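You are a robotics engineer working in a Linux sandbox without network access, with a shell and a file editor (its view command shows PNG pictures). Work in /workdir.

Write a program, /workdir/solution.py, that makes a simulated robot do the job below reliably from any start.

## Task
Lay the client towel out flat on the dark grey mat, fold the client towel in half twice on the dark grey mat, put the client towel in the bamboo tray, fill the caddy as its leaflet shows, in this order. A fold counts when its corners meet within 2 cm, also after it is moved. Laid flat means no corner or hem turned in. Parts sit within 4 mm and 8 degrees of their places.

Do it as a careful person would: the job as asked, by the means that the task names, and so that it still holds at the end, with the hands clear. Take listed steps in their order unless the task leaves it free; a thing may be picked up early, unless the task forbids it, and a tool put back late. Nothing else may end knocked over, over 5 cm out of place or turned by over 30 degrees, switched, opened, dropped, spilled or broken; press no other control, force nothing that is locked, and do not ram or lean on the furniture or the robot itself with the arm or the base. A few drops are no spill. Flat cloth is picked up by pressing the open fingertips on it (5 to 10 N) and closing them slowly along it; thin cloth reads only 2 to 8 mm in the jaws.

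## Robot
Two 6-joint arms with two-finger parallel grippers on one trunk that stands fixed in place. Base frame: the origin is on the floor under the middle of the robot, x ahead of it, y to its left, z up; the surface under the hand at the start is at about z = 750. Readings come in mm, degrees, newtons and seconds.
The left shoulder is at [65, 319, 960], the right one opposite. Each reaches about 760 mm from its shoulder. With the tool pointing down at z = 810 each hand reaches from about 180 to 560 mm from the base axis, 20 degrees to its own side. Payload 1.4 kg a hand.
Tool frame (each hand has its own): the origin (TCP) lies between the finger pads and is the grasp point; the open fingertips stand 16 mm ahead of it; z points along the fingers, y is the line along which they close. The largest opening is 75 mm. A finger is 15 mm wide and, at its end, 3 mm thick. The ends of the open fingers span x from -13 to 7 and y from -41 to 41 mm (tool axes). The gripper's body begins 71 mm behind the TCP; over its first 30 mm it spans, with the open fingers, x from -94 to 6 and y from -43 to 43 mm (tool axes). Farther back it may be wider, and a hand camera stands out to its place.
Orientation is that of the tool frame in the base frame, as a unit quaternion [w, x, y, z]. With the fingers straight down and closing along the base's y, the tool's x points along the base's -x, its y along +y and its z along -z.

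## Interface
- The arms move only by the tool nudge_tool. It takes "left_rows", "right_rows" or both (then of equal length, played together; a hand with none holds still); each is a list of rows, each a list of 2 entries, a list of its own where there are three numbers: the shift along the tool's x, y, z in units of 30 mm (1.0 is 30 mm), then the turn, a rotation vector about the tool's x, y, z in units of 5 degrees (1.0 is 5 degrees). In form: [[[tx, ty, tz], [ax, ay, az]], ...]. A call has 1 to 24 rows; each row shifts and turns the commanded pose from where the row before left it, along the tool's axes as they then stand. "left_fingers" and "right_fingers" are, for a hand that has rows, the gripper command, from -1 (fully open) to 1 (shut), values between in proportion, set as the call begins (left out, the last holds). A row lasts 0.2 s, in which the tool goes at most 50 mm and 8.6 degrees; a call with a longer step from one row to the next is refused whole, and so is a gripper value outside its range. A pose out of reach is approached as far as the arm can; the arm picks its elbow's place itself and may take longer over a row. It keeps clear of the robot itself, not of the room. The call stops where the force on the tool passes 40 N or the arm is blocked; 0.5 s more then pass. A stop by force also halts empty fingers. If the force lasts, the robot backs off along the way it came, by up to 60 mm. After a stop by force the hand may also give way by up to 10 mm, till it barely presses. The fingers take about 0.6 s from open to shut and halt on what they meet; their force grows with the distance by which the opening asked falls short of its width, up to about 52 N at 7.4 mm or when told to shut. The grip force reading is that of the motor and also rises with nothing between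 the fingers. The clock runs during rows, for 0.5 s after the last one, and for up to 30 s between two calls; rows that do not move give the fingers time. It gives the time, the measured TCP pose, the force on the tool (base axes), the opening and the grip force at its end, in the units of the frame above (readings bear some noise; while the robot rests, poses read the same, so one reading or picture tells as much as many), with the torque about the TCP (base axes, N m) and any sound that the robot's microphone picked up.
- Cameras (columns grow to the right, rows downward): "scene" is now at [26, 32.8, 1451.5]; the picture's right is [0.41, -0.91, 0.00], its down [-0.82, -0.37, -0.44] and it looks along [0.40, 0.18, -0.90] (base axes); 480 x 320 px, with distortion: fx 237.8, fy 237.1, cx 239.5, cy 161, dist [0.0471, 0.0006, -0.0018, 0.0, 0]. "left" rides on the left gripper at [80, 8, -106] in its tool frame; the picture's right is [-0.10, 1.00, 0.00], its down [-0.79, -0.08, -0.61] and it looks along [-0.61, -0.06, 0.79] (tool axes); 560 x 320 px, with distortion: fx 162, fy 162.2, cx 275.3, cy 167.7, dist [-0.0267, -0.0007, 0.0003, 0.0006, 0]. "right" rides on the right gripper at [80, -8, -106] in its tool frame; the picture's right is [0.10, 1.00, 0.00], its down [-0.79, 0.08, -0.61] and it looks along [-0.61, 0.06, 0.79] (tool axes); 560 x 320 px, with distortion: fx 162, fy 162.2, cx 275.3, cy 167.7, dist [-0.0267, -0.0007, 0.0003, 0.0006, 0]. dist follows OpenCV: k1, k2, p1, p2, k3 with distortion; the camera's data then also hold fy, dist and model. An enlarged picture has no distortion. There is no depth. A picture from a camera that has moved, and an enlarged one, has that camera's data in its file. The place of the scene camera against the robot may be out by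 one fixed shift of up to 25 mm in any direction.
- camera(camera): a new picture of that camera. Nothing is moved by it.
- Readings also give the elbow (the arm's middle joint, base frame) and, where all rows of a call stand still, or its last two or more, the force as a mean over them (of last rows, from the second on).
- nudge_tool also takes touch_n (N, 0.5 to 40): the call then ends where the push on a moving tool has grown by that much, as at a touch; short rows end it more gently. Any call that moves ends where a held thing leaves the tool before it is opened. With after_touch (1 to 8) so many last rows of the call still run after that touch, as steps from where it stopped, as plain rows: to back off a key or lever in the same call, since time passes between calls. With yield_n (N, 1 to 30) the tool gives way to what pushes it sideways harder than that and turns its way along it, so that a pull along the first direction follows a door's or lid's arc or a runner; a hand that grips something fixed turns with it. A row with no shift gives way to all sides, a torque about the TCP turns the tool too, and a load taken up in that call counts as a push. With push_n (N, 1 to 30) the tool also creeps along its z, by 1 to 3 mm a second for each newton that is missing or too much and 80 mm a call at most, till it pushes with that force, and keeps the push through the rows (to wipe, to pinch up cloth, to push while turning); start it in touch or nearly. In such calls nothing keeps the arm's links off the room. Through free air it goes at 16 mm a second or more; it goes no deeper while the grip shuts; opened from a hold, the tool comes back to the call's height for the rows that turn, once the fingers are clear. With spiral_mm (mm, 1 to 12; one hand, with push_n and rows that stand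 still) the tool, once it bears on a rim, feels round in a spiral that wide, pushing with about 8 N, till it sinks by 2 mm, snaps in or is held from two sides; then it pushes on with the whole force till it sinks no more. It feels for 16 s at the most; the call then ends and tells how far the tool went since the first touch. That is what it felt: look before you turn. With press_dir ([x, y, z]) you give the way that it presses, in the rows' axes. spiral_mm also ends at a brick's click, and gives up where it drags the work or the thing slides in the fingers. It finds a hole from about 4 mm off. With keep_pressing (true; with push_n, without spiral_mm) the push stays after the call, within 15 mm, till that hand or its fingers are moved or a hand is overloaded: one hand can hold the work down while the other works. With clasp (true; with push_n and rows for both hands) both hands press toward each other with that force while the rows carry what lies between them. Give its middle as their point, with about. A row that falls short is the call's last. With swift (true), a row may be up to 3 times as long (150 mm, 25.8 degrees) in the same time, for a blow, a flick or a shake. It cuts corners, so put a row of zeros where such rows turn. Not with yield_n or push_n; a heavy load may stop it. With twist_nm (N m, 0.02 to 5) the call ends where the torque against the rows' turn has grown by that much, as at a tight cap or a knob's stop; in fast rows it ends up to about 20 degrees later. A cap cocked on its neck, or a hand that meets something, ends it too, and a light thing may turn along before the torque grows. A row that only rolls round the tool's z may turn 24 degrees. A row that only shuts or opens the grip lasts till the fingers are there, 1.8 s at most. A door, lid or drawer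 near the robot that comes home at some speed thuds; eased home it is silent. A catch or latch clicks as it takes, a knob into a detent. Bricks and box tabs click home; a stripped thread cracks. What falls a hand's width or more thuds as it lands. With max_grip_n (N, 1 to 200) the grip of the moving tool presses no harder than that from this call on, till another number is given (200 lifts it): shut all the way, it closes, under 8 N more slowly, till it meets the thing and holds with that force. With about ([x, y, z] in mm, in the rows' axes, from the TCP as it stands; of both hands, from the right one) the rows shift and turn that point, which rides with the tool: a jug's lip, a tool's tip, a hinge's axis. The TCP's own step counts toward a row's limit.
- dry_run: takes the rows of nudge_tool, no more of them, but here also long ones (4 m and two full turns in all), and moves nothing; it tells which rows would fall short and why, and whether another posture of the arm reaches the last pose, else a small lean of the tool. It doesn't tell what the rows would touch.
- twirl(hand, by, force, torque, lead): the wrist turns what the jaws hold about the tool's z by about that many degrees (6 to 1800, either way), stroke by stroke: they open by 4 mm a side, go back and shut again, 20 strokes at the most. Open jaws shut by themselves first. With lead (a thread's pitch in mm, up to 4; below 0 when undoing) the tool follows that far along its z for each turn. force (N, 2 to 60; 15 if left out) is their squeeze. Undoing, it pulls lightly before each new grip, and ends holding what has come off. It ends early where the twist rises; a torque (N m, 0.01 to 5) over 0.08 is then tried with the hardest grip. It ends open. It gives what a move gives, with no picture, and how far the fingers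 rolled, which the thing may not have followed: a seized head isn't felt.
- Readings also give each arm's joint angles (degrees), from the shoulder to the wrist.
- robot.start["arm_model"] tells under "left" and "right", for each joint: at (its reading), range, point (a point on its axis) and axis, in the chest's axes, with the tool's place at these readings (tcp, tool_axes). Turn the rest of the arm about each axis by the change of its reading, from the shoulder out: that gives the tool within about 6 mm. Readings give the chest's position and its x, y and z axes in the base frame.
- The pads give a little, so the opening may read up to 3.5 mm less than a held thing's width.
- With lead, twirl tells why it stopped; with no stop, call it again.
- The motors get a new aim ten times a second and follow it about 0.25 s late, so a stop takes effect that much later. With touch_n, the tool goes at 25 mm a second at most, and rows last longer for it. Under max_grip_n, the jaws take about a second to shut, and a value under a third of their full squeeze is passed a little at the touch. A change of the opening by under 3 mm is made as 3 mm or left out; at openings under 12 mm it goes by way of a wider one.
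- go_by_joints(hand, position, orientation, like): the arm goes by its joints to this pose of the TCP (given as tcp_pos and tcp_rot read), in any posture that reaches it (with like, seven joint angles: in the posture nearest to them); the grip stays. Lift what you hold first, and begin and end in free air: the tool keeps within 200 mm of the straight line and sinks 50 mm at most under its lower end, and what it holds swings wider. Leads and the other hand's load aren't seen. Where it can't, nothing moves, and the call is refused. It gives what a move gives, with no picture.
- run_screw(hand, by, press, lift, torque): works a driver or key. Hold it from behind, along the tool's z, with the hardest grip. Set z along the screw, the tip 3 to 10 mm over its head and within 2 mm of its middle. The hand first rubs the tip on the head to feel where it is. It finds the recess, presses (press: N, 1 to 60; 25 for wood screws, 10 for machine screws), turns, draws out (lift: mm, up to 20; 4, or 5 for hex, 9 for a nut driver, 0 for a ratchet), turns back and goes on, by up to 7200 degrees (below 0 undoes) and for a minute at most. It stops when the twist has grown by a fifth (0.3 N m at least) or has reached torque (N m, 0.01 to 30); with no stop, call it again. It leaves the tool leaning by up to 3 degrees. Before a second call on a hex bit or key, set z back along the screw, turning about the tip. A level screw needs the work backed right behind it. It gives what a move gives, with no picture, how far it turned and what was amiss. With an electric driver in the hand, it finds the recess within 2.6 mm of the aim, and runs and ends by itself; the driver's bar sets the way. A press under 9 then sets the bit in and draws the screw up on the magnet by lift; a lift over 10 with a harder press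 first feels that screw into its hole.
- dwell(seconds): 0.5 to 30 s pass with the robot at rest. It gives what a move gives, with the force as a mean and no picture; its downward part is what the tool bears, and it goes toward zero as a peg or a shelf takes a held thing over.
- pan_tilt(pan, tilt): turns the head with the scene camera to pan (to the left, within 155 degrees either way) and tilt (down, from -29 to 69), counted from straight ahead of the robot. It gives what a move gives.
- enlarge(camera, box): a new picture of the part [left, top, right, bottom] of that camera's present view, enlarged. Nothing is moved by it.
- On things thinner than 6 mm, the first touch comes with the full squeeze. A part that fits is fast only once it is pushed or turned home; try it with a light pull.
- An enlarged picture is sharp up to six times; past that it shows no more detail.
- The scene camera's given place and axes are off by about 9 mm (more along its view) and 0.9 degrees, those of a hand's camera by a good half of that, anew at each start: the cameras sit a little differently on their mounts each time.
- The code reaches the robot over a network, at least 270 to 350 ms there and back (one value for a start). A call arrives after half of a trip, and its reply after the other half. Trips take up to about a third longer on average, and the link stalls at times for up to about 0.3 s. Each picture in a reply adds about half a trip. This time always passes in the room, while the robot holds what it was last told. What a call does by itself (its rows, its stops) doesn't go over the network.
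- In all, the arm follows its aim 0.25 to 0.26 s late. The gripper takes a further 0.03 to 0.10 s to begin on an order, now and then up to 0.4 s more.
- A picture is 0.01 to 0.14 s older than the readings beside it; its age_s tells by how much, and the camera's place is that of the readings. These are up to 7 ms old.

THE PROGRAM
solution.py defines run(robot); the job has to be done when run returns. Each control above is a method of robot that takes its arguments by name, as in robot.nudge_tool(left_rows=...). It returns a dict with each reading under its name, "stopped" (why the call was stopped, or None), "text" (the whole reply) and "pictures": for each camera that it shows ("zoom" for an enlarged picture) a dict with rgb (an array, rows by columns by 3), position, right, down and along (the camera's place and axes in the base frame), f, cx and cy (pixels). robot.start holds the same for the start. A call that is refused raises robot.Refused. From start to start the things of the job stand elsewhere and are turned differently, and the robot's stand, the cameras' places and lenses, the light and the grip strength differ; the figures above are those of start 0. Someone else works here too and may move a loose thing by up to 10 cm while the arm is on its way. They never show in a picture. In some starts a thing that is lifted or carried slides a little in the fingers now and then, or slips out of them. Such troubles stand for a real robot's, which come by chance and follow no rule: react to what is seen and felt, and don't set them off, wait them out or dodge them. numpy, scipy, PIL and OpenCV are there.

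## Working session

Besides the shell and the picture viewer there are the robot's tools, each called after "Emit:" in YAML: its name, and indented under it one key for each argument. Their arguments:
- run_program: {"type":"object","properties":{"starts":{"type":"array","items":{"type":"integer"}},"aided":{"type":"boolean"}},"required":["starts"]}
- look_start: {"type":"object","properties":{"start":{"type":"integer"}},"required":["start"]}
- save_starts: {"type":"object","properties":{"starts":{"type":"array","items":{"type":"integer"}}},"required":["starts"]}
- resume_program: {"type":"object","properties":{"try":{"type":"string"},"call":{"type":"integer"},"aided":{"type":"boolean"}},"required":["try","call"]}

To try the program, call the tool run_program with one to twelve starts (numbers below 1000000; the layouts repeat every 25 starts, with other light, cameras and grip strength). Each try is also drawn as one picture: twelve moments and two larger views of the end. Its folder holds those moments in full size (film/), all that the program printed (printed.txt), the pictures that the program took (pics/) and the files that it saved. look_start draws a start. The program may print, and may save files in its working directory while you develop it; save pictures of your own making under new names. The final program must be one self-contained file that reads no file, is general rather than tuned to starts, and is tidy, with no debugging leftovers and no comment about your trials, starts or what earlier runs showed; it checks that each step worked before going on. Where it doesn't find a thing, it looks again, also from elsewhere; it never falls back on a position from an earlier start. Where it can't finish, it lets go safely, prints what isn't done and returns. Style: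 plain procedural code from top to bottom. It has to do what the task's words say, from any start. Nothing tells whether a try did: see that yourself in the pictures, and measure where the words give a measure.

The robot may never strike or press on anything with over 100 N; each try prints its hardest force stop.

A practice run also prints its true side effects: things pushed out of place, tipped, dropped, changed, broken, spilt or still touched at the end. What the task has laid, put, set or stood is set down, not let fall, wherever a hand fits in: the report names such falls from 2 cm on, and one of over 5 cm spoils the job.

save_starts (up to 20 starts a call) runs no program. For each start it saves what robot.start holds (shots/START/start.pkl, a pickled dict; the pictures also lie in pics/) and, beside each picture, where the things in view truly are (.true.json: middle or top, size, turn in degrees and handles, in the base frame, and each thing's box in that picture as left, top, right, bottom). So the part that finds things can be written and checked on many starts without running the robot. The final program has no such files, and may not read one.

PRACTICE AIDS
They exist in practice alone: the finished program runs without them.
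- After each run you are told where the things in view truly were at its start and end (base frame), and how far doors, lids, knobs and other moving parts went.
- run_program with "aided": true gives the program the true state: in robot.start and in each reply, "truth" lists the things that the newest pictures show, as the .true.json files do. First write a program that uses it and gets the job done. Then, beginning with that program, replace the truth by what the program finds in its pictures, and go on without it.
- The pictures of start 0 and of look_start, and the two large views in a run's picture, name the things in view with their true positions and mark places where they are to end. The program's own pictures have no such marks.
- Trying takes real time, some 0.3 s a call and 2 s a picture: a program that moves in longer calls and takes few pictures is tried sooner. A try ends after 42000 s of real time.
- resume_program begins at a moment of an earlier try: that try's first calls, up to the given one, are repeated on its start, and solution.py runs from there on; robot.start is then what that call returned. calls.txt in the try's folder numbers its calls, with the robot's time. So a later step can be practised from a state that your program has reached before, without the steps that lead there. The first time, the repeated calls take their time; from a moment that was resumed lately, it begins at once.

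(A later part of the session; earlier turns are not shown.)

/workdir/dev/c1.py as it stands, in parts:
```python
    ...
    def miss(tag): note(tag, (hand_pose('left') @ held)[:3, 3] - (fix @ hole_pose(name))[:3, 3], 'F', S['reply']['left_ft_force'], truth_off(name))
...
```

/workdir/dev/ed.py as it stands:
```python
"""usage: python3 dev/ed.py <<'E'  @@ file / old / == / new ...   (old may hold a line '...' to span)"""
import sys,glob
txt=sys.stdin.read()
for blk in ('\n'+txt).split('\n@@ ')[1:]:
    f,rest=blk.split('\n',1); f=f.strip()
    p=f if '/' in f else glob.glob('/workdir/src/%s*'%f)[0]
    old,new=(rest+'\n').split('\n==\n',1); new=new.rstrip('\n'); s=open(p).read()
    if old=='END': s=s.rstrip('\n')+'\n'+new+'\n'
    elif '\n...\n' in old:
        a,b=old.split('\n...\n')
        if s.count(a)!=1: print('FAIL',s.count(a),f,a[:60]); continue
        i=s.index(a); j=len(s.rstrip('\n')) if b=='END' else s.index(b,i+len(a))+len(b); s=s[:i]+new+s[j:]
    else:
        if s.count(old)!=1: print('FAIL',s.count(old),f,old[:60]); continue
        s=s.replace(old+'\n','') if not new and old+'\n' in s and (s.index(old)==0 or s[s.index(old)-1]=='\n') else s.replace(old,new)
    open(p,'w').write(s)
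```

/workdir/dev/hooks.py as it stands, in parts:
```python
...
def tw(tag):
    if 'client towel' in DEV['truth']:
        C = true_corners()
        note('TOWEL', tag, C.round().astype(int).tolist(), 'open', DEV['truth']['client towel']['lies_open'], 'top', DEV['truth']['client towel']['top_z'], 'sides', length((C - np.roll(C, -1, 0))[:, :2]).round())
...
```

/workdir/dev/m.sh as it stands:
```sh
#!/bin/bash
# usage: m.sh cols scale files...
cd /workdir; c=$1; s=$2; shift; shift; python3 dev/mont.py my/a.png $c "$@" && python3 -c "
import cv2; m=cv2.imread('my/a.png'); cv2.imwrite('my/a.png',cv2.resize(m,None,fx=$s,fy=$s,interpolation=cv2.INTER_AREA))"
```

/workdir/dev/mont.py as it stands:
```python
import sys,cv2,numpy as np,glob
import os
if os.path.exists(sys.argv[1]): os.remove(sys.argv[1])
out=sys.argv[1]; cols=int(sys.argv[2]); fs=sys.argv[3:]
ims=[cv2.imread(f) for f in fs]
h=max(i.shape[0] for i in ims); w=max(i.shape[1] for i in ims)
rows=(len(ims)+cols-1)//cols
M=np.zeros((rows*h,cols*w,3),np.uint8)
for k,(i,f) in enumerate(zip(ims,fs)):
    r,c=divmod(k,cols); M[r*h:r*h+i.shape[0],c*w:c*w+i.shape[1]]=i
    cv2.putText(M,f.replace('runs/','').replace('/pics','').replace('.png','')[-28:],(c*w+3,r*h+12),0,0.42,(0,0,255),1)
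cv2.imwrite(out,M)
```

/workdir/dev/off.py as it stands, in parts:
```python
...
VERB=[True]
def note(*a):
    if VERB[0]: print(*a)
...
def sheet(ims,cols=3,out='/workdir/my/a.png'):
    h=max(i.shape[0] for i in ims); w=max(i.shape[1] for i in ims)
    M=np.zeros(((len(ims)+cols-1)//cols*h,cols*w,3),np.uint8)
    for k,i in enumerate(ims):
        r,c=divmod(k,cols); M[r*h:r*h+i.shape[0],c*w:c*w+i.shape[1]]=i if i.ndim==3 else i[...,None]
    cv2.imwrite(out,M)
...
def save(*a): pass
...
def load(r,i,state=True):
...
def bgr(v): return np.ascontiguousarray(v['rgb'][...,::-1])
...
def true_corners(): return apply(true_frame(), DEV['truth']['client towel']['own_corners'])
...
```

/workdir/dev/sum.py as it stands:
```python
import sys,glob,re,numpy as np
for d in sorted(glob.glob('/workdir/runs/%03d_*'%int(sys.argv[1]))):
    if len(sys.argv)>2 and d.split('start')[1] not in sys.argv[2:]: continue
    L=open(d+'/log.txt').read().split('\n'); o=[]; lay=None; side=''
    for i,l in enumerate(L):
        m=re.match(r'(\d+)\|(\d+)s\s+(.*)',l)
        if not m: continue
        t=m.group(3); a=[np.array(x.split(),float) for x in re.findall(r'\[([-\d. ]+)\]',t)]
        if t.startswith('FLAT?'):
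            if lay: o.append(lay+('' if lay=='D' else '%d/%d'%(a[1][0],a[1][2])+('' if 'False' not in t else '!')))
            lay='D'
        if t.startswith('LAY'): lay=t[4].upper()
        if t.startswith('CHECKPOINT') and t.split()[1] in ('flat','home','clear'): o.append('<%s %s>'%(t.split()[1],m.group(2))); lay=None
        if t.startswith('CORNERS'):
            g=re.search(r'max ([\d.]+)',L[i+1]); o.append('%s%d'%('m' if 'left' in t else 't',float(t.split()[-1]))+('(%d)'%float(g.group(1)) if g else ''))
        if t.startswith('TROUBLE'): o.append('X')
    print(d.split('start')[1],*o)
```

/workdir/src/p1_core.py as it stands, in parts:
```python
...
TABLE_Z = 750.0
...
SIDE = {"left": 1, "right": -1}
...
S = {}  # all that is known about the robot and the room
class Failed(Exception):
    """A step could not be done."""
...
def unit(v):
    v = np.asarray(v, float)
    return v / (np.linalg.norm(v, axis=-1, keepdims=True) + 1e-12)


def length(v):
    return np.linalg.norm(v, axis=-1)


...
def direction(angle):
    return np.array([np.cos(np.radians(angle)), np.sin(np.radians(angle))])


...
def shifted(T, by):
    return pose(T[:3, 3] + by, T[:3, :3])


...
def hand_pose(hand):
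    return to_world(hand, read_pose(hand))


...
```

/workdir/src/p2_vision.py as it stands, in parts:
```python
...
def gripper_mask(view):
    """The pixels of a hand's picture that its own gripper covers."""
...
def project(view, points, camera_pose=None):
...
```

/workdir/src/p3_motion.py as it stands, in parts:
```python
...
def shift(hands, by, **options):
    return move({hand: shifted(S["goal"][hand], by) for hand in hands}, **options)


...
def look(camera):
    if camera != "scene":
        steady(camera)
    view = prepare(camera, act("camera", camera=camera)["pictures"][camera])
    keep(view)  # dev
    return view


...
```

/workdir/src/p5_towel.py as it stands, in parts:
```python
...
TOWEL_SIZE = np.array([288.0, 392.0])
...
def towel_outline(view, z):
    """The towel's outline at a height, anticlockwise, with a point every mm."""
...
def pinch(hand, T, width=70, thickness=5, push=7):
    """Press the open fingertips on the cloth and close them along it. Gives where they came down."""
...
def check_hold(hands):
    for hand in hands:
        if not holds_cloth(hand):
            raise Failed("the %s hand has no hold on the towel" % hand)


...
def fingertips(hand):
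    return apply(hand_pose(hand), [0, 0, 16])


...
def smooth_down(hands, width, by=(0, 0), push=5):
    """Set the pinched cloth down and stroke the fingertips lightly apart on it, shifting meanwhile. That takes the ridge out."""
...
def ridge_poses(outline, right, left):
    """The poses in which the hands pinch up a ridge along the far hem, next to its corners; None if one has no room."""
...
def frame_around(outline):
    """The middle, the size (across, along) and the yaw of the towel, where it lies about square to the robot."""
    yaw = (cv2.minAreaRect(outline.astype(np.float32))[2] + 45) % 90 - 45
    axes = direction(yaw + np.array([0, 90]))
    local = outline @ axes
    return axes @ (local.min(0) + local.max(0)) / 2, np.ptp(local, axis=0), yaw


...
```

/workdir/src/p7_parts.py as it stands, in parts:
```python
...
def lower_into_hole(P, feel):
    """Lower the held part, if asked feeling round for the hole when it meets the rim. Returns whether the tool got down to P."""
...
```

```bash
cd /workdir && ls runs/084_start174 | grep -v "^s_" | tr '\n' ' '; cat > dev/low.py <<'E'
import glob,re,sys,numpy as np
np.set_printoptions(precision=1,suppress=True,linewidth=200)
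ok=[];bad=[]
for f in sorted(glob.glob(sys.argv[1])):
    seq=[];name=''
    for l in open(f):
        m=re.search(r'plan ([a-z ]+) (\d+) (-?\d+)',l)
        if m: name=m.group(1)+' '+m.group(3)
        m=re.search(r'lowered ([-\d.]+) \[(.*?)\] \[(.*?)\]( \| true \[(.*?)\] (\d+))?',l)
        if m:
            if m.group(1)=='13': seq=[]
            seq.append(np.r_[np.array(m.group(2).split(),float),float(m.group(3).split(',')[2])]); c=l.split('|')[0]; tr=m.group(4)
            if m.group(1)=='13': tr0=tr
        elif seq and 'lowered' not in l:
            (ok if len(seq)==3 else bad).append((f[5:17],c,name,np.array(seq),tr0,tr)); seq=[]
print(len(ok),len(bad))
A=np.array([o[3] for o in ok])
for k in range(3):
    print(k,'xy',np.percentile(np.linalg.norm(A[:,k,:2],axis=1),[50,90,98,100]),'z',np.percentile(A[:,k,2],[0,50,90,98,100]),'f',np.percentile(A[:,k,3],[0,50,90,98,100]))
for o in ok:
    a=o[3]
    if np.linalg.norm(a[2,:2])>4.5 or a[2,2]>2 or a[0,2]>15.3 or a[1,2]>10.5: print('ok',*o[:3],*a,o[5])
for o in bad: print('bad',*o[:3],*o[3],o[4],o[5][-2:] if o[5] else '')
E
python3 dev/low.py 'runs/08[0-4]*/log.txt' | sed 's/  */ /g'
```

```text
calls.txt cp_clear.pkl cp_flat.pkl cp_fold1.pkl cp_fold2.pkl cp_home.pkl cp_tray.pkl film film.png log.txt pics printed.txt solution.py v 140 27
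0 xy [0.6 1.3 2. 3.3] z [11.2 13.5 15. 15.8 16.1] f [-0.8 1.4 2. 3.2 8.8]
1 xy [0.8 1.4 2.8 7.1] z [ 5.6 8.4 10. 10.6 11.4] f [-1. 1.3 2.1 2.4 11.1]
2 xy [ 0.7 1.4 5.7 10.1] z [-2.5 -0.2 0.7 2.1 8.2] f [ 0. 3.8 7.2 8.4 15.8]
ok 080_start107 698 hand cream 20 [ 1.1 0.8 14.5 0.3] [ 1. 0.7 10.8 1.4] [1.4 0.2 0.2 5.2] | true [1.8 0.6 0.5] 1
ok 080_start112 693 cherry polish 25 [-1.9 -0.6 15. 0.4] [ 5.1 2.1 5.6 -1. ] [5.3 1.7 0.7 0. ] | true [4.3 3.3 5. ] 11
ok 080_start114 728 top coat 30 [ 0.8 0.5 16.1 1.4] [ 0.6 1. 10.6 1.1] [ 0.4 0.3 -0.1 0.6] | true [-0.2 1.6 3. ] 2
ok 080_start114 913 oil 30 [ 0.8 0.3 15.8 2.6] [ 0.7 0.2 10. 0.9] [0.7 0. 1.4 1.2] | true [1.7 0.3 1. ] 1
ok 080_start119 714 nail prep 20 [-0. 0.6 12.7 1.7] [ 0.5 0.9 11.4 11.1] [ 5.6 3. 8.2 15.8] | true [ 2.9 2.4 16. ] 6
ok 080_start122 559 cherry polish 25 [ 0. 0.5 15.8 0.7] [ 0.6 0.7 10.1 1.7] [0.8 0.1 1. 0.9] | true [ 0.4 -0.6 1. ] 0
ok 080_start123 569 cherry polish 40 [ 1.2 -0. 15.4 1.1] [ 0.4 0.4 9. -0.3] [ 0.5 0.2 -1. 1. ] | true [-0. -0.5 0. ] 1
ok 084_start152 665 cherry polish 25 [-0.1 -0.3 15.5 1.7] [ 0.7 0.3 10.3 1.9] [0.5 0.2 0.7 1.7] | true [1.2 0.2 1. ] 1
ok 084_start152 837 hand cream 45 [ 2. 1.8 15.5 4.1] [1.1 0.6 9.9 1.2] [ 1.1 0.7 -1.2 3.5] | true [0.4 0.4 0.5] 2
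ok 084_start156 951 hand cream 20 [ 2.3 2.4 15.9 8.5] [5.2 4.8 8.6 0.3] [5.9 3.7 0.1 2.5] | true [1.8 3.9 1.5] 8
ok 084_start158 686 top coat 25 [-0.5 -0.3 14.1 0.2] [-0.8 -1.2 8.1 -0.1] [ 0.5 -1.1 2.2 1.2] | true [1.6 1. 3. ] 0
ok 084_start158 771 brush 35 [ 0.7 -0.2 15.4 2.8] [ 0.7 -0.5 9.9 2.1] [ 0.8 -0.5 0.6 1.7] | true [ 1.6 -0.1 2. ] 1
ok 084_start161 1381 nail prep 30 [ 0.1 1. 16. 1.3] [ 0.2 0.8 11.1 0.7] [0.3 0.6 2.1 0.7] | true [-0.2 1. 3. ] 1
ok 084_start174 1296 hand cream 20 [ 0.6 1.6 14.3 0.7] [ 0.5 1.9 10. 1.6] [9.1 4.4 5.3 8.4] | true [ 8.4 2.4 13.5] 15
bad 080_start114 686 top coat 30 [ 0.7 0. 14.1 5.3] [ 0.7 0.3 12.8 9.8] | true [-0.9 -2.1 18. ] 2 2
bad 080_start114 705 top coat 30 [-0.4 -0.9 14.2 4.4] [-0.5 -0.3 12.9 12.2] | true [-1.1 -1.3 17. ] 3 2
bad 080_start114 801 brush 25 [-1.6 -0.7 16.7 9.4] | true [-1.7 -1. 17. ] 6 6
bad 080_start114 814 brush 25 [ 0.1 -1.1 16.2 11. ] [ 5.2 1.9 14.1 11.8] | true [-0.5 -0.1 17. ] 5 10
bad 080_start117 1242 nail prep 20 [-0.6 -0.3 14.2 0.7] [-0.9 -0.3 13. 3.7] | true [-2.7 -1.2 17. ] 16 15
bad 080_start119 556 base coat 25 [-0.6 0.9 17.2 1.1] | true [-0.9 1.3 17. ] 0 0
bad 080_start119 795 hand cream 20 [ 0.5 1. 15. 6.5] [ 4. 4. 12.9 10. ] | true [ 0.3 -0. 17.5] 1 6
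bad 080_start119 853 oil 20 [-1.9 -0.2 14.2 5.4] [-1.5 -0.3 13.1 12.3] | true [-6.2 -0.9 18. ] 2 1
bad 080_start120 882 brush 20 [-1. -0.2 15.2 9.7] [-0.9 -0.6 14.1 16.5] | true [ 1.9 -1.2 17. ] 4 5
bad 080_start120 985 oil 25 [-0.1 2.5 16.8 10.6] | true [-2.4 1.9 17. ] 4 4
bad 080_start121 911 hand cream 25 [-0.5 -0.4 16.4 8.5] [ 2.2 4.1 14.8 9. ] | true [-1.2 1.6 17.5] 2 6
bad 080_start121 927 hand cream 25 [ 3.7 5.6 17.3 7.6] | true [ 5.2 8.5 18.5] 1 1
bad 080_start121 947 hand cream 25 [ 1.4 3.2 17.3 7.8] | true [ 3.1 8.2 17.5] 0 0
bad 080_start121 965 hand cream 25 [ 2.1 3.8 16.7 6.5] | true [ 0.2 2.3 17.5] 2 2
bad 080_start121 1021 oil 35 [-0.1 1.1 15.6 4.5] [ 0.8 1.9 14.3 10.3] | true [-0.4 -4.2 18. ] 1 1
bad 084_start151 953 hand cream 25 [-0.3 1.4 16.6 7.9] | true [ 0.1 -0. 17.5] 3 3
bad 084_start151 1014 oil 30 [ 0.2 -0.9 15.5 1.4] [-0.1 -0.5 12.6 5.4] | true [-1.7 -2.9 20. ] 2 2
bad 084_start152 700 top coat 30 [ 1.3 -0.6 16.3 10.2] [ 3.2 -1.2 15.2 13.9] | true [ 2.2 -0.9 18. ] 1 1
bad 084_start154 1057 hand cream 30 [ 1. -0.1 15.8 1.6] [ 1.2 0. 11.8 2.3] | true [ 0.3 -1.4 15.5] 1 1
bad 084_start154 1077 hand cream 30 [-2. 2.1 17.3 8.4] | true [-1.2 1. 17.5] 1 1
bad 084_start154 1099 hand cream 30 [ 0.3 0.8 17.5 9. ] | true [ 1.2 2.7 17.5] 1 1
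bad 084_start154 1124 hand cream 30 [-1.2 0.3 17.3 4.7] | true [-2. -2.2 18.5] 2 2
bad 084_start156 929 hand cream 20 [ 0.5 0.7 16.1 9.5] [ 0.4 1. 15.4 14.7] | true [-2. 2.4 17.5] 1 1
bad 084_start158 862 oil 30 [ 1.3 1. 16.1 3.1] [ 3.6 1.8 12.3 3.5] | true [ 2. -3.1 17. ] 4 5
bad 084_start160 1004 hand cream 25 [ 1.7 -0.4 16.9 6.1] | true [ 2.2 0.4 17.5] 0 0
bad 084_start174 1128 nail prep 35 [ 0.5 -0.4 14.9 6. ] [-0.1 3.8 13.4 11.4] | true [ 0.8 -3.8 18. ] 1 2
bad 084_start174 1275 hand cream 20 [-0.3 -0.3 16.4 10.2] [ 5.5 2.5 14. 12.4] | true [-0.9 -0.9 17.5] 1 5
```

```bash
cd /workdir && python3 dev/ed.py <<'E'
@@ p7
        if miss[2] > max(height, 2) + 3.5 and feel:
...
            return False
==
        behind = miss[2] - max(height, 0.5)
        stuck = behind > 3.5 or (height > 0 and behind > 1 and S["reply"]["left_ft_force"][2] > 5)
        if stuck and feel:
            shift(["left"], 0, hold=3, push_n=6, spiral_mm=6, press_dir=(-hand_pose("left")[2, :3]).tolist())
            return lower_into_hole(P, False)
        if stuck or length(miss[:2]) > 8:
            return False
E
grep -h "GAPS\|FRAME\|FLAT?\|TOWEL FLAT\|CORNERS\|ENDS\|TROUBLE" runs/084_start160/log.txt | tail -24 | cut -c1-200 | sed 's/  */ /g'; ls runs/084_start160/s_*{fold,k,tray,mid,laid}*.png | cut -d/ -f3 | tr '\n' ' '
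```

```text
454|991s TOWEL FLAT [[570, 46, 753], [569, 431, 755], [281, 429, 753], [294, 36, 763]] open 0.95 top 768.0 sides [385. 288. 394. 276.]
489|1075s FRAME 1 [388.2 247.8] [162.1 400.1] 0.41 0.54
490|1075s GAPS fold1 [342. 443.] [-30. -7.] [ 1. -2.] [ -6. -391.] z [ 3. 3. 20. 3.] max 393.0
502|1101s ENDS [393.6 48. ] [356.1 424.3] 2.38 w 9.4
508|1109s GAPS f2laid [334. 421.] [-30. -6.] [ 9. -14.] [ -23. -100.] z [ 3. 3. 27. 27.] max 115.0
511|1114s GAPS f2open [334. 421.] [-31. -6.] [-7. 21.] [-18. -14.] z [ 3. 3. 11. 22.] max 32.0
520|1131s FRAME 2 [383.1 330. ] [166.9 210.5] 1.28 0.29
521|1131s GAPS fold2 [334. 421.] [-31. -6.] [-7. 21.] [-19. -14.] z [ 3. 3. 10. 20.] max 32.0
525|1139s CORNERS left 525 [311. 412.3] [-10.7 4.6] [-3.4 18.3] [-10.7 4.6] [-4.2 17.7] gap 18.62
526|1139s GAPS left [334. 421.] [-31. -6.] [-7. 21.] [-19. -14.] z [ 3. 3. 10. 20.] max 32.0
597|1272s TROUBLE the towel's top layer could not be pinched
603|1278s CORNERS left 603 [298.1 417.4] [ 4. 18.] [ 5.2 19.4] [ 4.4 18.9] gap 20.11
604|1278s GAPS left [334. 426.] [-30. -3.] [ 0. 22.] [-30. -12.] z [ 3. 3. 9. 16.] max 33.0
637|1338s CORNERS left 637 [311.4 441.4] [-7.3 9.3] [-6.7 10.1] [-6.7 10.1] gap 12.1
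638|1338s GAPS left [338. 441.] [-32. -3.] [-9. 13.] [-23. -4.] z [ 3. 3. 9. 19.] max 33.0
645|1354s FRAME 2 [378.5 353.3] [168.1 204.2] -1.12 0.29
646|1354s GAPS fold2 [338. 441.] [-32. -3.] [-9. 13.] [-23. -4.] z [ 3. 3. 9. 19.] max 33.0
668|1401s FRAME tray [ 384.6 -220.4] [166.2 207.6] 3.63 [ 394.3 -233.1 88.1] -8.69
672|1406s CORNERS right 672 [ 303.5 -145.3] [-4.3 20. ] [-3.8 20.8] [-3.8 20.8] gap 21.16
673|1406s GAPS right [ 335. -117.] [-33. -6.] [-7. 23.] [-31. -25.] z [ 7. 7. 12. 20.] max 40.0
692|1441s CORNERS right 692 [ 297.2 -115.2] [4. 8.3] [5.2 9.8] [4.5 9.2] gap 11.09
693|1441s GAPS right [ 339. -104.] [-33. -4.] [-2. 11.] [-37. -9.] z [ 7. 7. 12. 19.] max 39.0
710|1472s GAPS home [545. -48.] [ 6. 35.] [12. -1.] [-0. 40.] z [ 7. 7. 11. 20.] max 41.0
1073|2057s GAPS end [545. -48.] [ 6. 35.] [12. -1.] [-0. 40.] z [ 7. 7. 11. 20.] max 41.0
s_489_fold1.png s_502_mid.png s_507_laidleft.png s_520_fold2.png s_526_k.png s_604_k.png s_638_k.png s_645_fold2.png s_668_tray.png s_673_k.png s_693_k.png 
```

```bash
cd /workdir && grep -h "FLAT?\|LAY" runs/084_start160/log.txt | cut -c1-200 | sed 's/  */ /g'; d=runs/084_start160; dev/m.sh 3 1 $(ls $d/s_*state.png | tail -3) $(ls $d/s_4[6-8]*sheet.png) $d/s_489_fold1.png $d/s_502_mid.png $d/s_520_fold2.png $d/s_526_k.png $d/s_693_k.png
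```

```text
88|159s FLAT? [214.9 144.1 431.3 208. 400.3 299.7 217.2 206.2] [225.7 96.8 205.6 62.2] [True, False, True, False] 34.53 -14.01
138|268s FLAT? [304.8 -40.7 476.1 170.4 303.2 452.4 284.5 445.1] [271.8 330.8 20.1 486.2] [False, True, False, False] 48.59 72.26
187|386s FLAT? [293.6 -54.5 488.8 138.9 297. 440.3 295.2 440.2] [274.7 357.2 1.8 494.6] [False, True, False, False] 39.84 86.23
187|386s LAY corners True
231|487s FLAT? [197.2 23.4 466.1 18.8 438.8 412. 203.9 407.4] [268.9 394.1 234.9 384.1] [True, True, True, False] 24.1 10.06
231|487s LAY hem True
275|589s FLAT? [301.6 45.8 537.3 42.7 561.5 432. 277.1 439.7] [235.7 390. 284.5 394.6] [True, True, True, True] 17.14 -14.16
275|589s LAY corners True
322|694s FLAT? [231.4 50.3 463.8 25.6 493. 427.5 269.9 439.4] [233.8 403. 223.5 391.1] [True, True, True, True] 22.5 3.23
322|694s LAY hem True
364|792s FLAT? [266.2 58.4 534.7 53.3 545.2 445.3 309. 456.7] [268.5 392.1 236.5 400.6] [True, True, True, True] 12.48 -25.74
364|792s LAY corners True
412|893s FLAT? [265.3 43.3 462.6 51.5 434.8 445.8 273.9 445.8] [197.5 395.3 160.9 402.5] [True, True, True, False] 20.35 -11.06
412|893s LAY hem True
454|991s FLAT? [292.6 36. 569.9 46.3 569.9 433.5 279.8 431.6] [277.5 387.2 290.1 395.8] [True, True, True, True] 12.27 -4.24
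```

View /workdir/my/a.png

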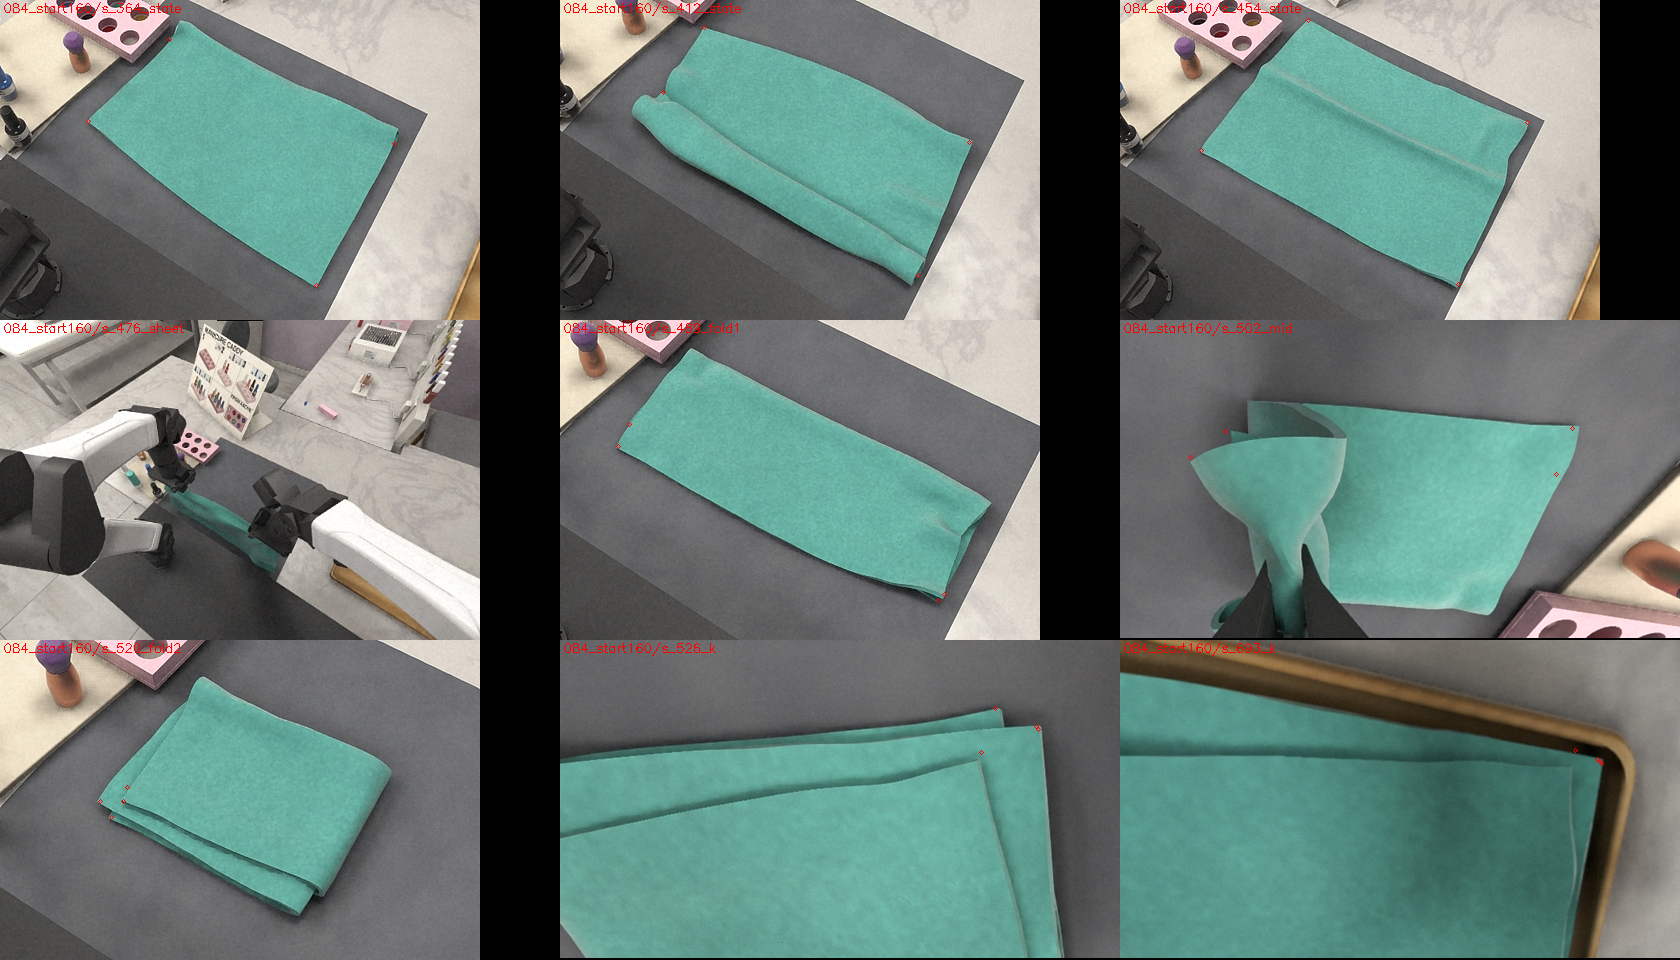

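```bash
cd /workdir && cat > dev/w1.py <<'E'
exec(open('dev/off.py').read())
import re
VERB[0]=False
rows=[]
for f in sorted(glob.glob('runs/0[78]*/s_*_fold1.png')):
    m=re.match(r'runs/0(\d+)_start(\d+)/s_(\d+)_',f)
    if not m or int(m.group(1))<74: continue
    r='%s_%s'%m.groups()[:2]
    try: v=load(r,m.group(3))
    except Exception as e: continue
    o=towel_outline(v,TABLE_Z+6); C=true_corners()
    mid,size,yaw=frame_around(o); ax=direction(yaw+np.array([0,90])); L=(o-mid)@ax; c=(C[:,:2]-mid)@ax
    out=[]
    for sg in (-1,1):
        e=L[(sg*L[:,1]>size[1]/2-50)]; cc=c[sg*c[:,1]>0]
        if len(cc)!=2: out+=[0,0,0]; continue
        out+=[np.ptp(e[:,0]),*abs(cc[0]-cc[1])]
    e=L[abs(L[:,1])<20]
    rows.append((r+'@'+m.group(3),np.array(out+[np.ptp(e[:,0]),size[1]])))
rows.sort(key=lambda a:-max(a[1][0],a[1][3]))
for r,a in rows: print(r,*a.round().astype(int),end=' | ')
E
python3 dev/w1.py
```

```text
84_153@624 154 9 16 177 49 17 168 408 | 80_121@364 169 47 9 159 24 6 176 410 | 84_160@489 141 1 2 161 30 7 159 400 | 76_34@555 154 13 2 160 8 2 158 405 | 80_118@804 160 16 5 155 10 4 156 401 | 76_36@326 159 31 7 156 9 1 159 404 | 80_118@302 155 8 2 159 9 3 157 406 | 80_118@1068 152 4 1 158 8 2 157 407 | 80_120@343 154 6 3 158 11 1 157 404 | 80_113@401 153 13 1 158 9 1 157 410 | 84_174@261 158 16 1 154 8 5 155 403 | 84_154@612 156 16 0 158 15 3 158 397 | 80_107@260 152 5 8 158 7 0 149 403 | 76_29@427 155 9 15 157 18 15 150 410 | 84_174@801 157 16 2 152 6 4 152 398 | 84_161@261 153 9 6 157 5 6 157 409 | 84_156@442 157 7 1 157 7 4 159 406 | 76_25@435 151 4 12 157 7 7 157 406 | 84_161@1091 152 5 3 157 9 2 155 405 | 84_150@319 152 1 1 157 7 2 156 409 | 84_159@253 157 13 5 156 9 7 156 399 | 76_35@382 151 4 2 157 8 4 158 401 | 84_151@526 155 5 3 157 7 1 158 401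 | 76_27@412 150 1 1 157 8 0 157 403 | 80_122@323 154 8 6 156 9 8 159 405 | 84_152@382 156 11 5 155 11 5 156 405 | 84_158@304 154 2 3 156 9 1 156 401 | 76_41@318 156 11 4 154 10 3 158 402 | 76_26@416 155 6 1 156 9 2 154 402 | 80_114@337 155 6 4 156 10 1 159 402 | 80_119@341 153 12 1 156 10 6 155 406 | 80_117@911 155 7 1 156 8 7 156 400 | 80_112@394 155 7 2 156 10 1 158 414 | 84_153@911 149 4 11 155 9 8 154 404 | 80_123@355 155 10 1 155 9 2 158 403 | 80_115@359 153 8 4 155 7 4 156 402 | 84_161@652 155 7 0 153 4 5 157 403 | 
```

```bash
cd /workdir && python3 - <<'E'
import glob,re,numpy as np
for f in sorted(glob.glob('runs/08[04]*/log.txt')):
    o=[]
    for l in open(f):
        m=re.search(r'GAPS (fold1|home|left|right) \[.*?\] \[(.*?)\] \[(.*?)\] \[(.*?)\]',l)
        if m:
            a=[np.array(x.split(),float).astype(int) for x in m.groups()[1:]]
            if m.group(1)=='fold1': o.append(['F L%d,%d R%d,%d'%(*a[0],*a[1])])
            else:
                s='%s 2:%d,%d 3:%d,%d 4:%d,%d'%(m.group(1)[0],*a[0],*(a[1]+a[2]),*a[2])
                if m.group(1)!='left' and o[-1][-1][0] in 'rh': o[-1].pop()
                if m.group(1)=='left' and o[-1][-1][0]=='l': continue
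                o[-1].append(s)
    for x in o: print(f[14:17],' | '.join(x))
E
```

```text
107 F L-7,0 R-5,8 | l 2:-8,0 3:-3,12 4:-2,2 | h 2:0,7 3:5,5 4:0,2
112 F L-10,-1 R-7,2 | l 2:-10,-2 3:-1,10 4:-2,-3 | h 2:-2,7 3:4,5 4:0,8
113 F L-9,1 R-13,1 | l 2:-10,0 3:-7,11 4:-4,-4 | h 2:-2,10 3:-1,10 4:-7,3
114 F L-10,1 R-6,4 | l 2:-10,1 3:-5,7 4:-7,-10 | h 2:5,13 3:5,11 4:-6,14
115 F L-7,-4 R-8,-4 | l 2:-12,-17 3:-5,9 4:-5,-21 | h 2:-12,18 3:4,6 4:-9,7
117 F L-8,-7 R-7,-1 | l 2:-7,-7 3:2,9 4:8,-11 | h 2:-2,4 3:3,0 4:-3,-4
118 F L-9,3 R-8,2 | l 2:-10,1 3:-3,10 4:-2,-7 | r 2:-10,-1 3:-12,1 4:-2,26
118 F L-10,-4 R-16,-5 | l 2:-11,-5 3:4,4 4:20,-22
118 F L-8,-2 R-4,1 | l 2:-8,-3 3:-4,6 4:-5,-11 | r 2:-8,-1 3:-11,2 4:-9,2
119 F L-10,-6 R-12,-1 | l 2:-10,-7 3:1,9 4:10,-9 | h 2:-2,5 3:5,0 4:-1,-4
120 F L-11,-1 R-6,3 | l 2:-11,-2 3:-8,11 4:-8,-3 | h 2:0,8 3:0,8 4:-4,17
121 F L-24,6 R-47,10 | l 2:-24,7 3:-25,9 4:27,-2 | h 2:13,28 3:11,29 4:-2,21
122 F L-9,-8 R-8,-6 | l 2:-9,-8 3:-4,-4 4:-2,-33 | h 2:-6,8 3:-4,4 4:-10,-1
123 F L-9,-2 R-10,-1 | l 2:-8,-2 3:-2,5 4:-8,-25 | h 2:-7,6 3:-3,1 4:-6,-4
150 F L-7,2 R-1,1 | l 2:-7,2 3:-5,11 4:-7,-3 | h 2:2,8 3:3,8 4:11,7
151 F L-7,1 R-5,3 | l 2:-6,1 3:1,14 4:9,7 | h 2:0,8 3:10,4 4:0,1
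152 F L-11,-5 R-11,-5 | l 2:-10,-5 3:-2,6 4:10,-16 | h 2:-2,6 3:2,2 4:4,0
153 F L-48,-20 R-8,-17
153 F L-9,-8 R4,-11 | l 2:-9,-11 3:3,2 4:-1,-24
154 F L-15,-3 R-16,0 | l 2:-14,-3 3:-5,8 4:9,-8 | h 2:-2,14 3:2,13 4:-6,4
156 F L-7,-4 R-7,-1 | l 2:-8,-5 3:-5,2 4:-10,-37 | h 2:-3,11 3:1,8 4:-7,7
158 F L-9,1 R-2,3 | l 2:-10,0 3:-4,7 4:-8,-8 | h 2:-3,10 3:-2,9 4:-6,6
159 F L-9,-7 R-13,-5 | l 2:-8,-6 3:-2,3 4:9,-16 | h 2:-1,8 3:4,4 4:-5,0
160 F L-30,-7 R1,-2 | l 2:-31,-6 3:-26,7 4:-19,-14 | h 2:6,35 3:12,39 4:0,40
161 F L-5,6 R-9,6 | l 2:-5,5 3:-4,8 4:-4,-5
161 F L-4,-5 R-7,0 | l 2:-5,-7 3:-2,3 4:-3,-25 | r 2:-8,0 3:2,16 4:-1,11
161 F L-9,2 R-5,3 | l 2:-9,2 3:-4,12 4:-3,-2 | h 2:2,10 3:2,9 4:-6,8
174 F L-8,-5 R-16,-1 | l 2:-7,-5 3:-2,6 4:12,-14
174 F L-6,-4 R-16,1 | l 2:-6,-3 3:0,9 4:16,-13 | h 2:3,2 3:6,-4 4:-2,-9
```

```bash
cd /workdir && python3 dev/sum.py 84 | sed 's/<clear [0-9]*> //' ; python3 dev/sum.py 80 | sed 's/<clear [0-9]*> //'; grep -h "TOWEL FLAT" runs/08[04]*/log.txt | sed 's/.*open//; s/top//; s/sides//; s/\.0//; s/\. / /g' | tr '\n' ';'
```

```text
150 D C255/182 H285/293 <flat 607> m13(14) t22(25) t46(26) t4(16) <home 994>
151 D C249/226! X H116/223! D C217/219! H299/258 C240/211! H295/298 <flat 1094> m16(16) m15(15) t12(12) <home 1379> X
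152 X D C215/228! H288/281 <flat 746> m20(25) m16(14) t16(19) t12(13) t13(12) t11(11) <home 1150>
153 D C144/242! D C229/288! H294/269! C234/217 H268/237 C188/183 D C291/271 <flat 1264> X D C152/160 D C248/231! H294/296 <flat 1896> m22(26) m22(19) m20(20) m23(21) m26(23) X X D X C156/148! D C78/183! D C253/296! X C253/295! X C254/297! D X
154 D C251/242! H267/292 C254/257 H263/250 C198/208 H260/285 D C277/282 <flat 1296> m20(24) m14(14) t21(24) t5(13) <home 1661> X
156 D C254/275! H266/299 C224/264 H281/269 C237/226 H276/284 <flat 892> m37(39) m28(31) m16(17) t24(28) t17(21) t8(11) <home 1315>
158 D C253/223 H292/289 <flat 577> m16(16) m11(13) t19(21) t18(22) t4(10) <home 977> X
159 D C264/281 H286/288 <flat 481> m18(22) m12(12) t21(24) t12(12) t11(11) <home 838>
160 D D C268/234! H235/284 C233/223 H268/236 C197/160! H277/290 <flat 994> m18(32) X m20(33) m12(33) t21(40) t11(39) <home 1475>
161 D C251/245 H288/292 <flat 464> m12(13) X D C187/258! D D C258/212 H288/288 <flat 1340> m24(28) m12(12) t27(28) t16(19) t13(14) t21(17) t23(19) X X D D C258/230! H287/296 <flat 2218> m13(14) t19(24) t7(11) <home 2507>
166 D C257/288! X H193/196! X X X X X X X
174 D C253/279 H289/287 <flat 470> m19(24) m22(21) m22(20) X D C121/171 D C209/125! D C283/226! H247/271 C280/294 <flat 1662> m23(27) m16(14) t19(22) t10(12) <home 1972> X X X X X X
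107 D C226/156! H295/291 <flat 515> m13(13) t18(20) t23(24) t7(7) <home 846>
112 X X X X X D C251/239 H271/285 <flat 785> m16(15) t22(23) t43(17) t7(7) <home 1153> X X X
113 D C65/221! D C254/236 H275/292 <flat 830> m12(15) t19(23) t12(17) t5(11) <home 1139> X
114 D C289/265 H287/289 <flat 617> m16(17) m12(15) t24(29) t12(16) t9(15) <home 952> X
115 D C153/250 D X C244/236 H284/286 <flat 711> m26(30) m9(27) t24(27) t10(21) <home 1034>
117 D C187/251! H240/273 C216/287! H232/279! C205/254! X H190/199! D C291/256 H267/267 C265/254 H272/256 C238/189 H249/257 D C232/213 H286/284 <flat 1979> m18(21) m10(10) t18(20) t9(9) <home 2317> X X
118 D C286/261 H291/290 <flat 584> m15(17) X m14(16) X m17(19) m11(13) t20(24) t49(29) t40(20) t31(17) t29(28) X D D C221/276 H297/280 <flat 1660> m34(35) m18(17) m18(18) X D C272/277 H289/295 <flat 2249> m15(17) X m12(16) t23(29) t45(22) t3(11)
119 D C218/255! C234/243! H290/285 <flat 622> X <flat 665> m20(20) m11(12) t20(23) t11(9) <home 1035> X X X X X X X X X X X X X X X
120 D C228/277! D C235/213 H295/288 <flat 667> m13(14) m14(13) m15(14) m42(18) X m9(12) t19(20) t44(25) X t24(26) t38(19) t13(17) <home 1335>
121 D C145/241 H286/241 C255/212 H271/283 <flat 728> m47(53) m25(30) m14(27) t24(29) t19(29) t21(31) t17(31) t11(31) <home 1219>
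122 D C222/277 H290/293 <flat 627> m31(33) m21(22) m11(12) t25(26) t10(11) <home 973>
123 D C219/224! H254/279 C237/229 H289/292 <flat 722> m27(31) m10(12) t27(28) t8(9) <home 1039>
 0.97  761  [378 291 397 296.]; 0.96  769  [388 286 396 271.]; 0.95  768  [385 290 396 275.]; 0.97  764  [385 287 397 286.]; 0.99  762  [388 287 396 285.]; 0.96  770  [388 283 394 284.]; 1  763.0  [388 289 398 292.]; 0.99  766  [387 294 398 279.]; 1  761.0  [390 295 398 287.]; 0.98  763  [395 287 390 292.]; 0.98  763  [395 287 390 291.]; 1  758.0  [384 288 397 295.]; 0.93  777  [382 284 397 272.]; 0.98  758  [395 294 385 289.]; 0.99  759  [397 292 391 286.]; 0.98  760  [385 292 398 284.]; 1  759.0  [382 296 395 295.]; 0.98  761  [396 281 386 286.]; 0.98  769  [396 272 393 291.]; 0.98  765  [397 295 379 293.]; 0.95  763  [382 282 398 275.]; 0.96  765  [388 284 394 275.]; 1  761.0  [391 290 399 293.]; 0.99  759  [397 289 388 286.]; 0.95  768  [385 288 394 276.]; 0.96  761  [385 294 398 286.]; 0.99  760  [393 287 385 289.]; 1  763.0  [389 297 398 287.]; 1  763.0  [397 288 389 287.]; 0.98  765  [398 281 386 295.];
```

```bash
cd /workdir && cat > my/q.py <<'E'
exec(open('dev/off.py').read())
import re
VERB[0]=False; ims=[]
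for f in sorted(glob.glob('runs/08[04]*/log.txt')):
    r=f[6:8]+'_'+f.split('start')[1].split('/')[0]
    for l in open(f):
        if 'TOWEL FLAT' in l:
            s=np.array(l.split('sides')[1].strip(' []\n').split(),float)
            if s.min()<282 or np.sort(s)[2]<380:
                v=load(r,l.split('|')[0]); m=bgr(v)
                for u in project(v,true_corners()): cv2.circle(m,(int(u[0]),int(u[1])),2,(0,0,255))
                cv2.putText(m,r+str(s),(3,12),0,.45,(0,0,255)); ims.append(m)
sheet(ims,4)
E
python3 my/q.py
```

```text
(no output)
```

View /workdir/my/a.png

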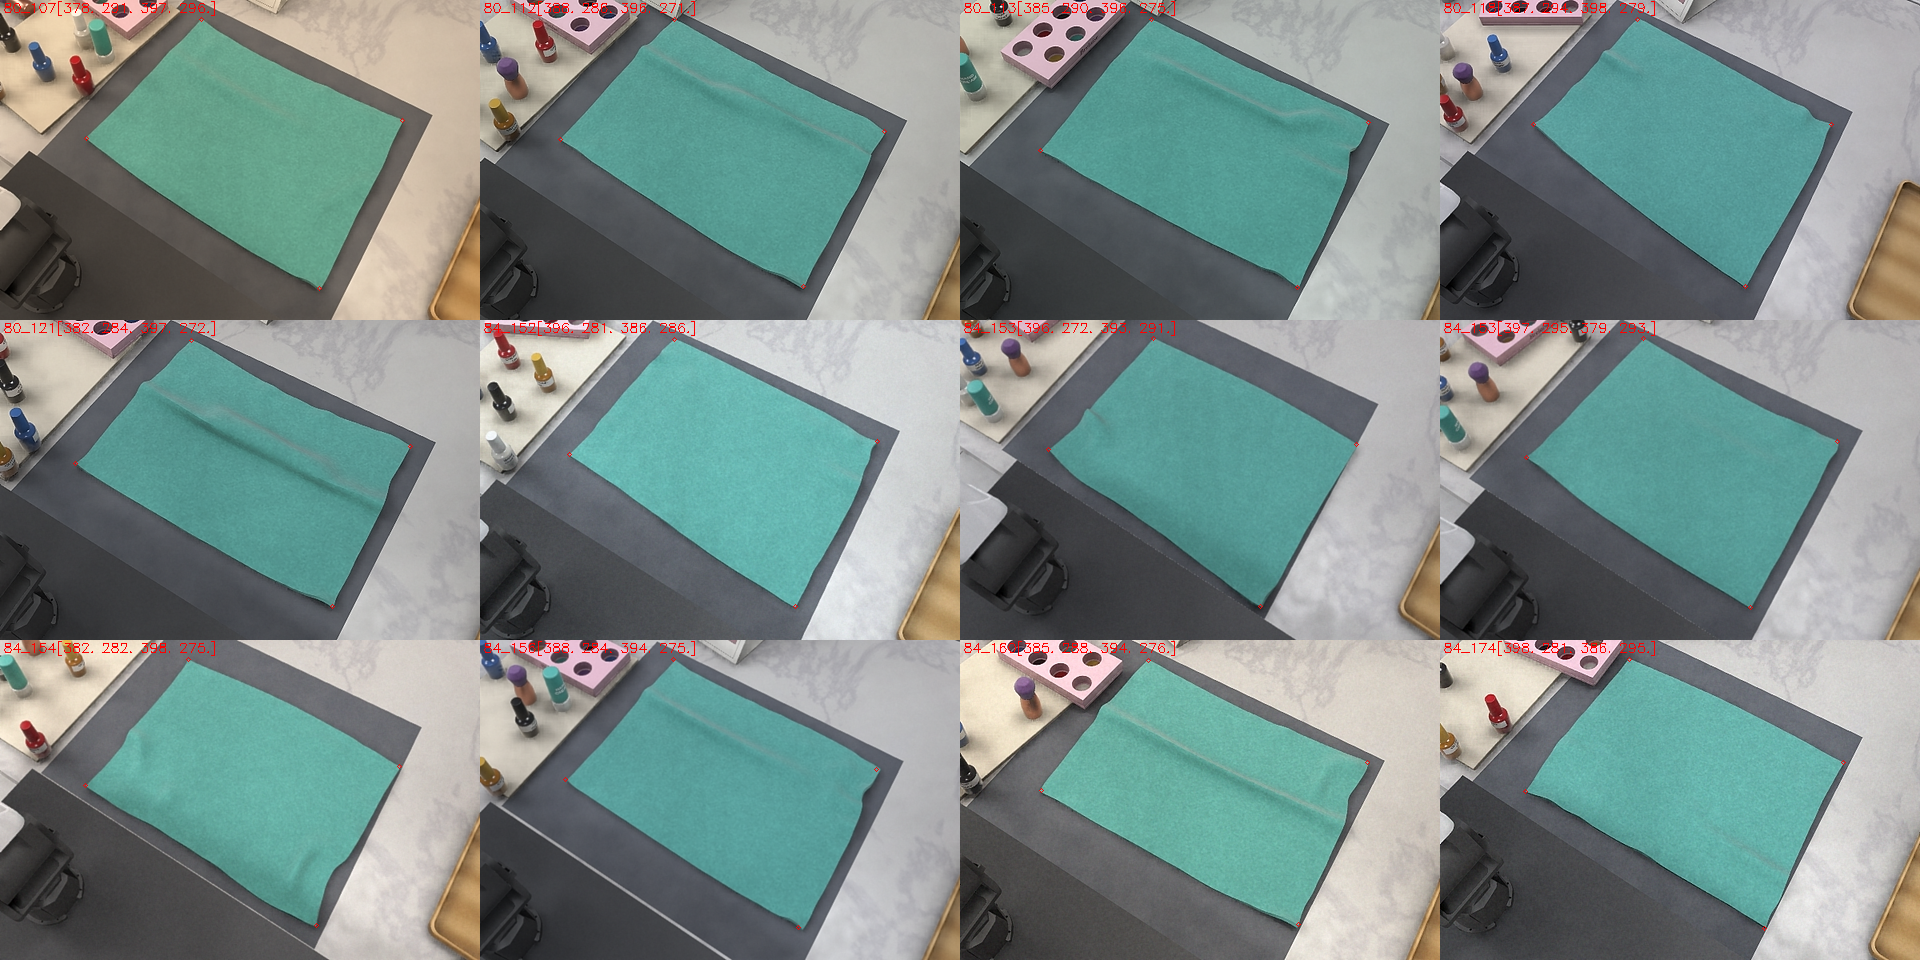

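```bash
cd /workdir && python3 dev/ed.py <<'E'
@@ p5
all(sides > np.tile(TOWEL_SIZE, 2) - 18)
==
all(sides > np.tile(TOWEL_SIZE - [10, 18], 2))
@@ p5
    hem_tries, mishaps, poses = 0, 0, None
==
    hem_tries, ridge_tries, mishaps = 0, 0, 0
@@ p5
            poses = ridge_poses(towel["outline"], right["at"], left["at"]) if far and towel["share"] > 0.7 and not poses else None
==
            by_ridge = far and towel["share"] > (0.7, 0.945, np.inf)[ridge_tries]
            poses = ridge_poses(towel["outline"], right["at"], left["at"]) if by_ridge else None
            ridge_tries = ridge_tries + 1 if poses else 0
@@ p5
def fold_lengthwise(towel):
==
def off_middle(hand):
    """How far beyond the middle of its short hem a hand has pinched the towel; more than a little if one finger has slid."""
    view, yaw = look(hand), 90 * -SIDE[hand]
    view["image"][gripper_mask(view)] = (0, 0.6, 0.5)  # the towel goes on under the fingers
    outline = towel_outline(view, TABLE_Z + 4)
    corners = outline[np.argmax(outline @ direction(yaw * np.array([2.4, 1.6])), 0)[::-1]]
    near, far = length(corners - fingertips(hand)[:2])
    note("MIDDLE", hand, near, far, corners.ravel()); tw("middle"); save("middle", view, corners)  # dev
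    return (near - far) / 2


def pinch_middle(hand, T):
    for _ in range(3):
        pinch(hand, T, 60)
        check_hold([hand])
        miss = off_middle(hand)
        if abs(miss) < 7:
            return
        smooth_down([hand], 70)
        T = shifted(T, [-np.clip(0.6 * miss, -10, 10), 0, 0])
    raise Failed("the %s hand does not get the middle of its hem" % hand)


def fold_lengthwise(towel):
@@ p5
    middles = near + TOWEL_SIZE[0] / 2 * unit(far - near)
==
    middles = near + (TOWEL_SIZE[0] / 2 - 1.5) * unit(far - near)
E
python3 - <<'E'
import numpy as np
for side in (1,-1):
    yaw=-90*side; print(side,(yaw*np.array([2.4,1.6]))[::-1]%360)
E
grep -h -B1 "FLAT?" runs/08[04]*/log.txt | grep -v "^--" | paste - - | sed -n 's/.*SEEN \([0-9.]*\).*FLAT? \[[^]]*\] \[\([0-9]*\)[.0-9]* *[0-9.]* *\([0-9]*\).*/\1 \2 \3/p' | awk '$1>0.9 && ($2<279||$3<279) && $2>255 && $3>255' | sort | tr '\n' ';'
```

```text
1 [216. 144.]
-1 [144. 216.]
0.93 272 256;0.94 257 288;0.95 267 267;0.95 291 256;0.98 264 281;0.98 271 283;0.98 281 269;0.99 260 285;1.0 272 277;1.0 277 282;1.0 286 261;1.0 299 258;1.01 271 285;1.01 275 292;1.01 277 290;1.01 289 265;1.02 267 292;1.02 276 284;1.03 266 299;1.03 291 271;1.03 294 269;
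```

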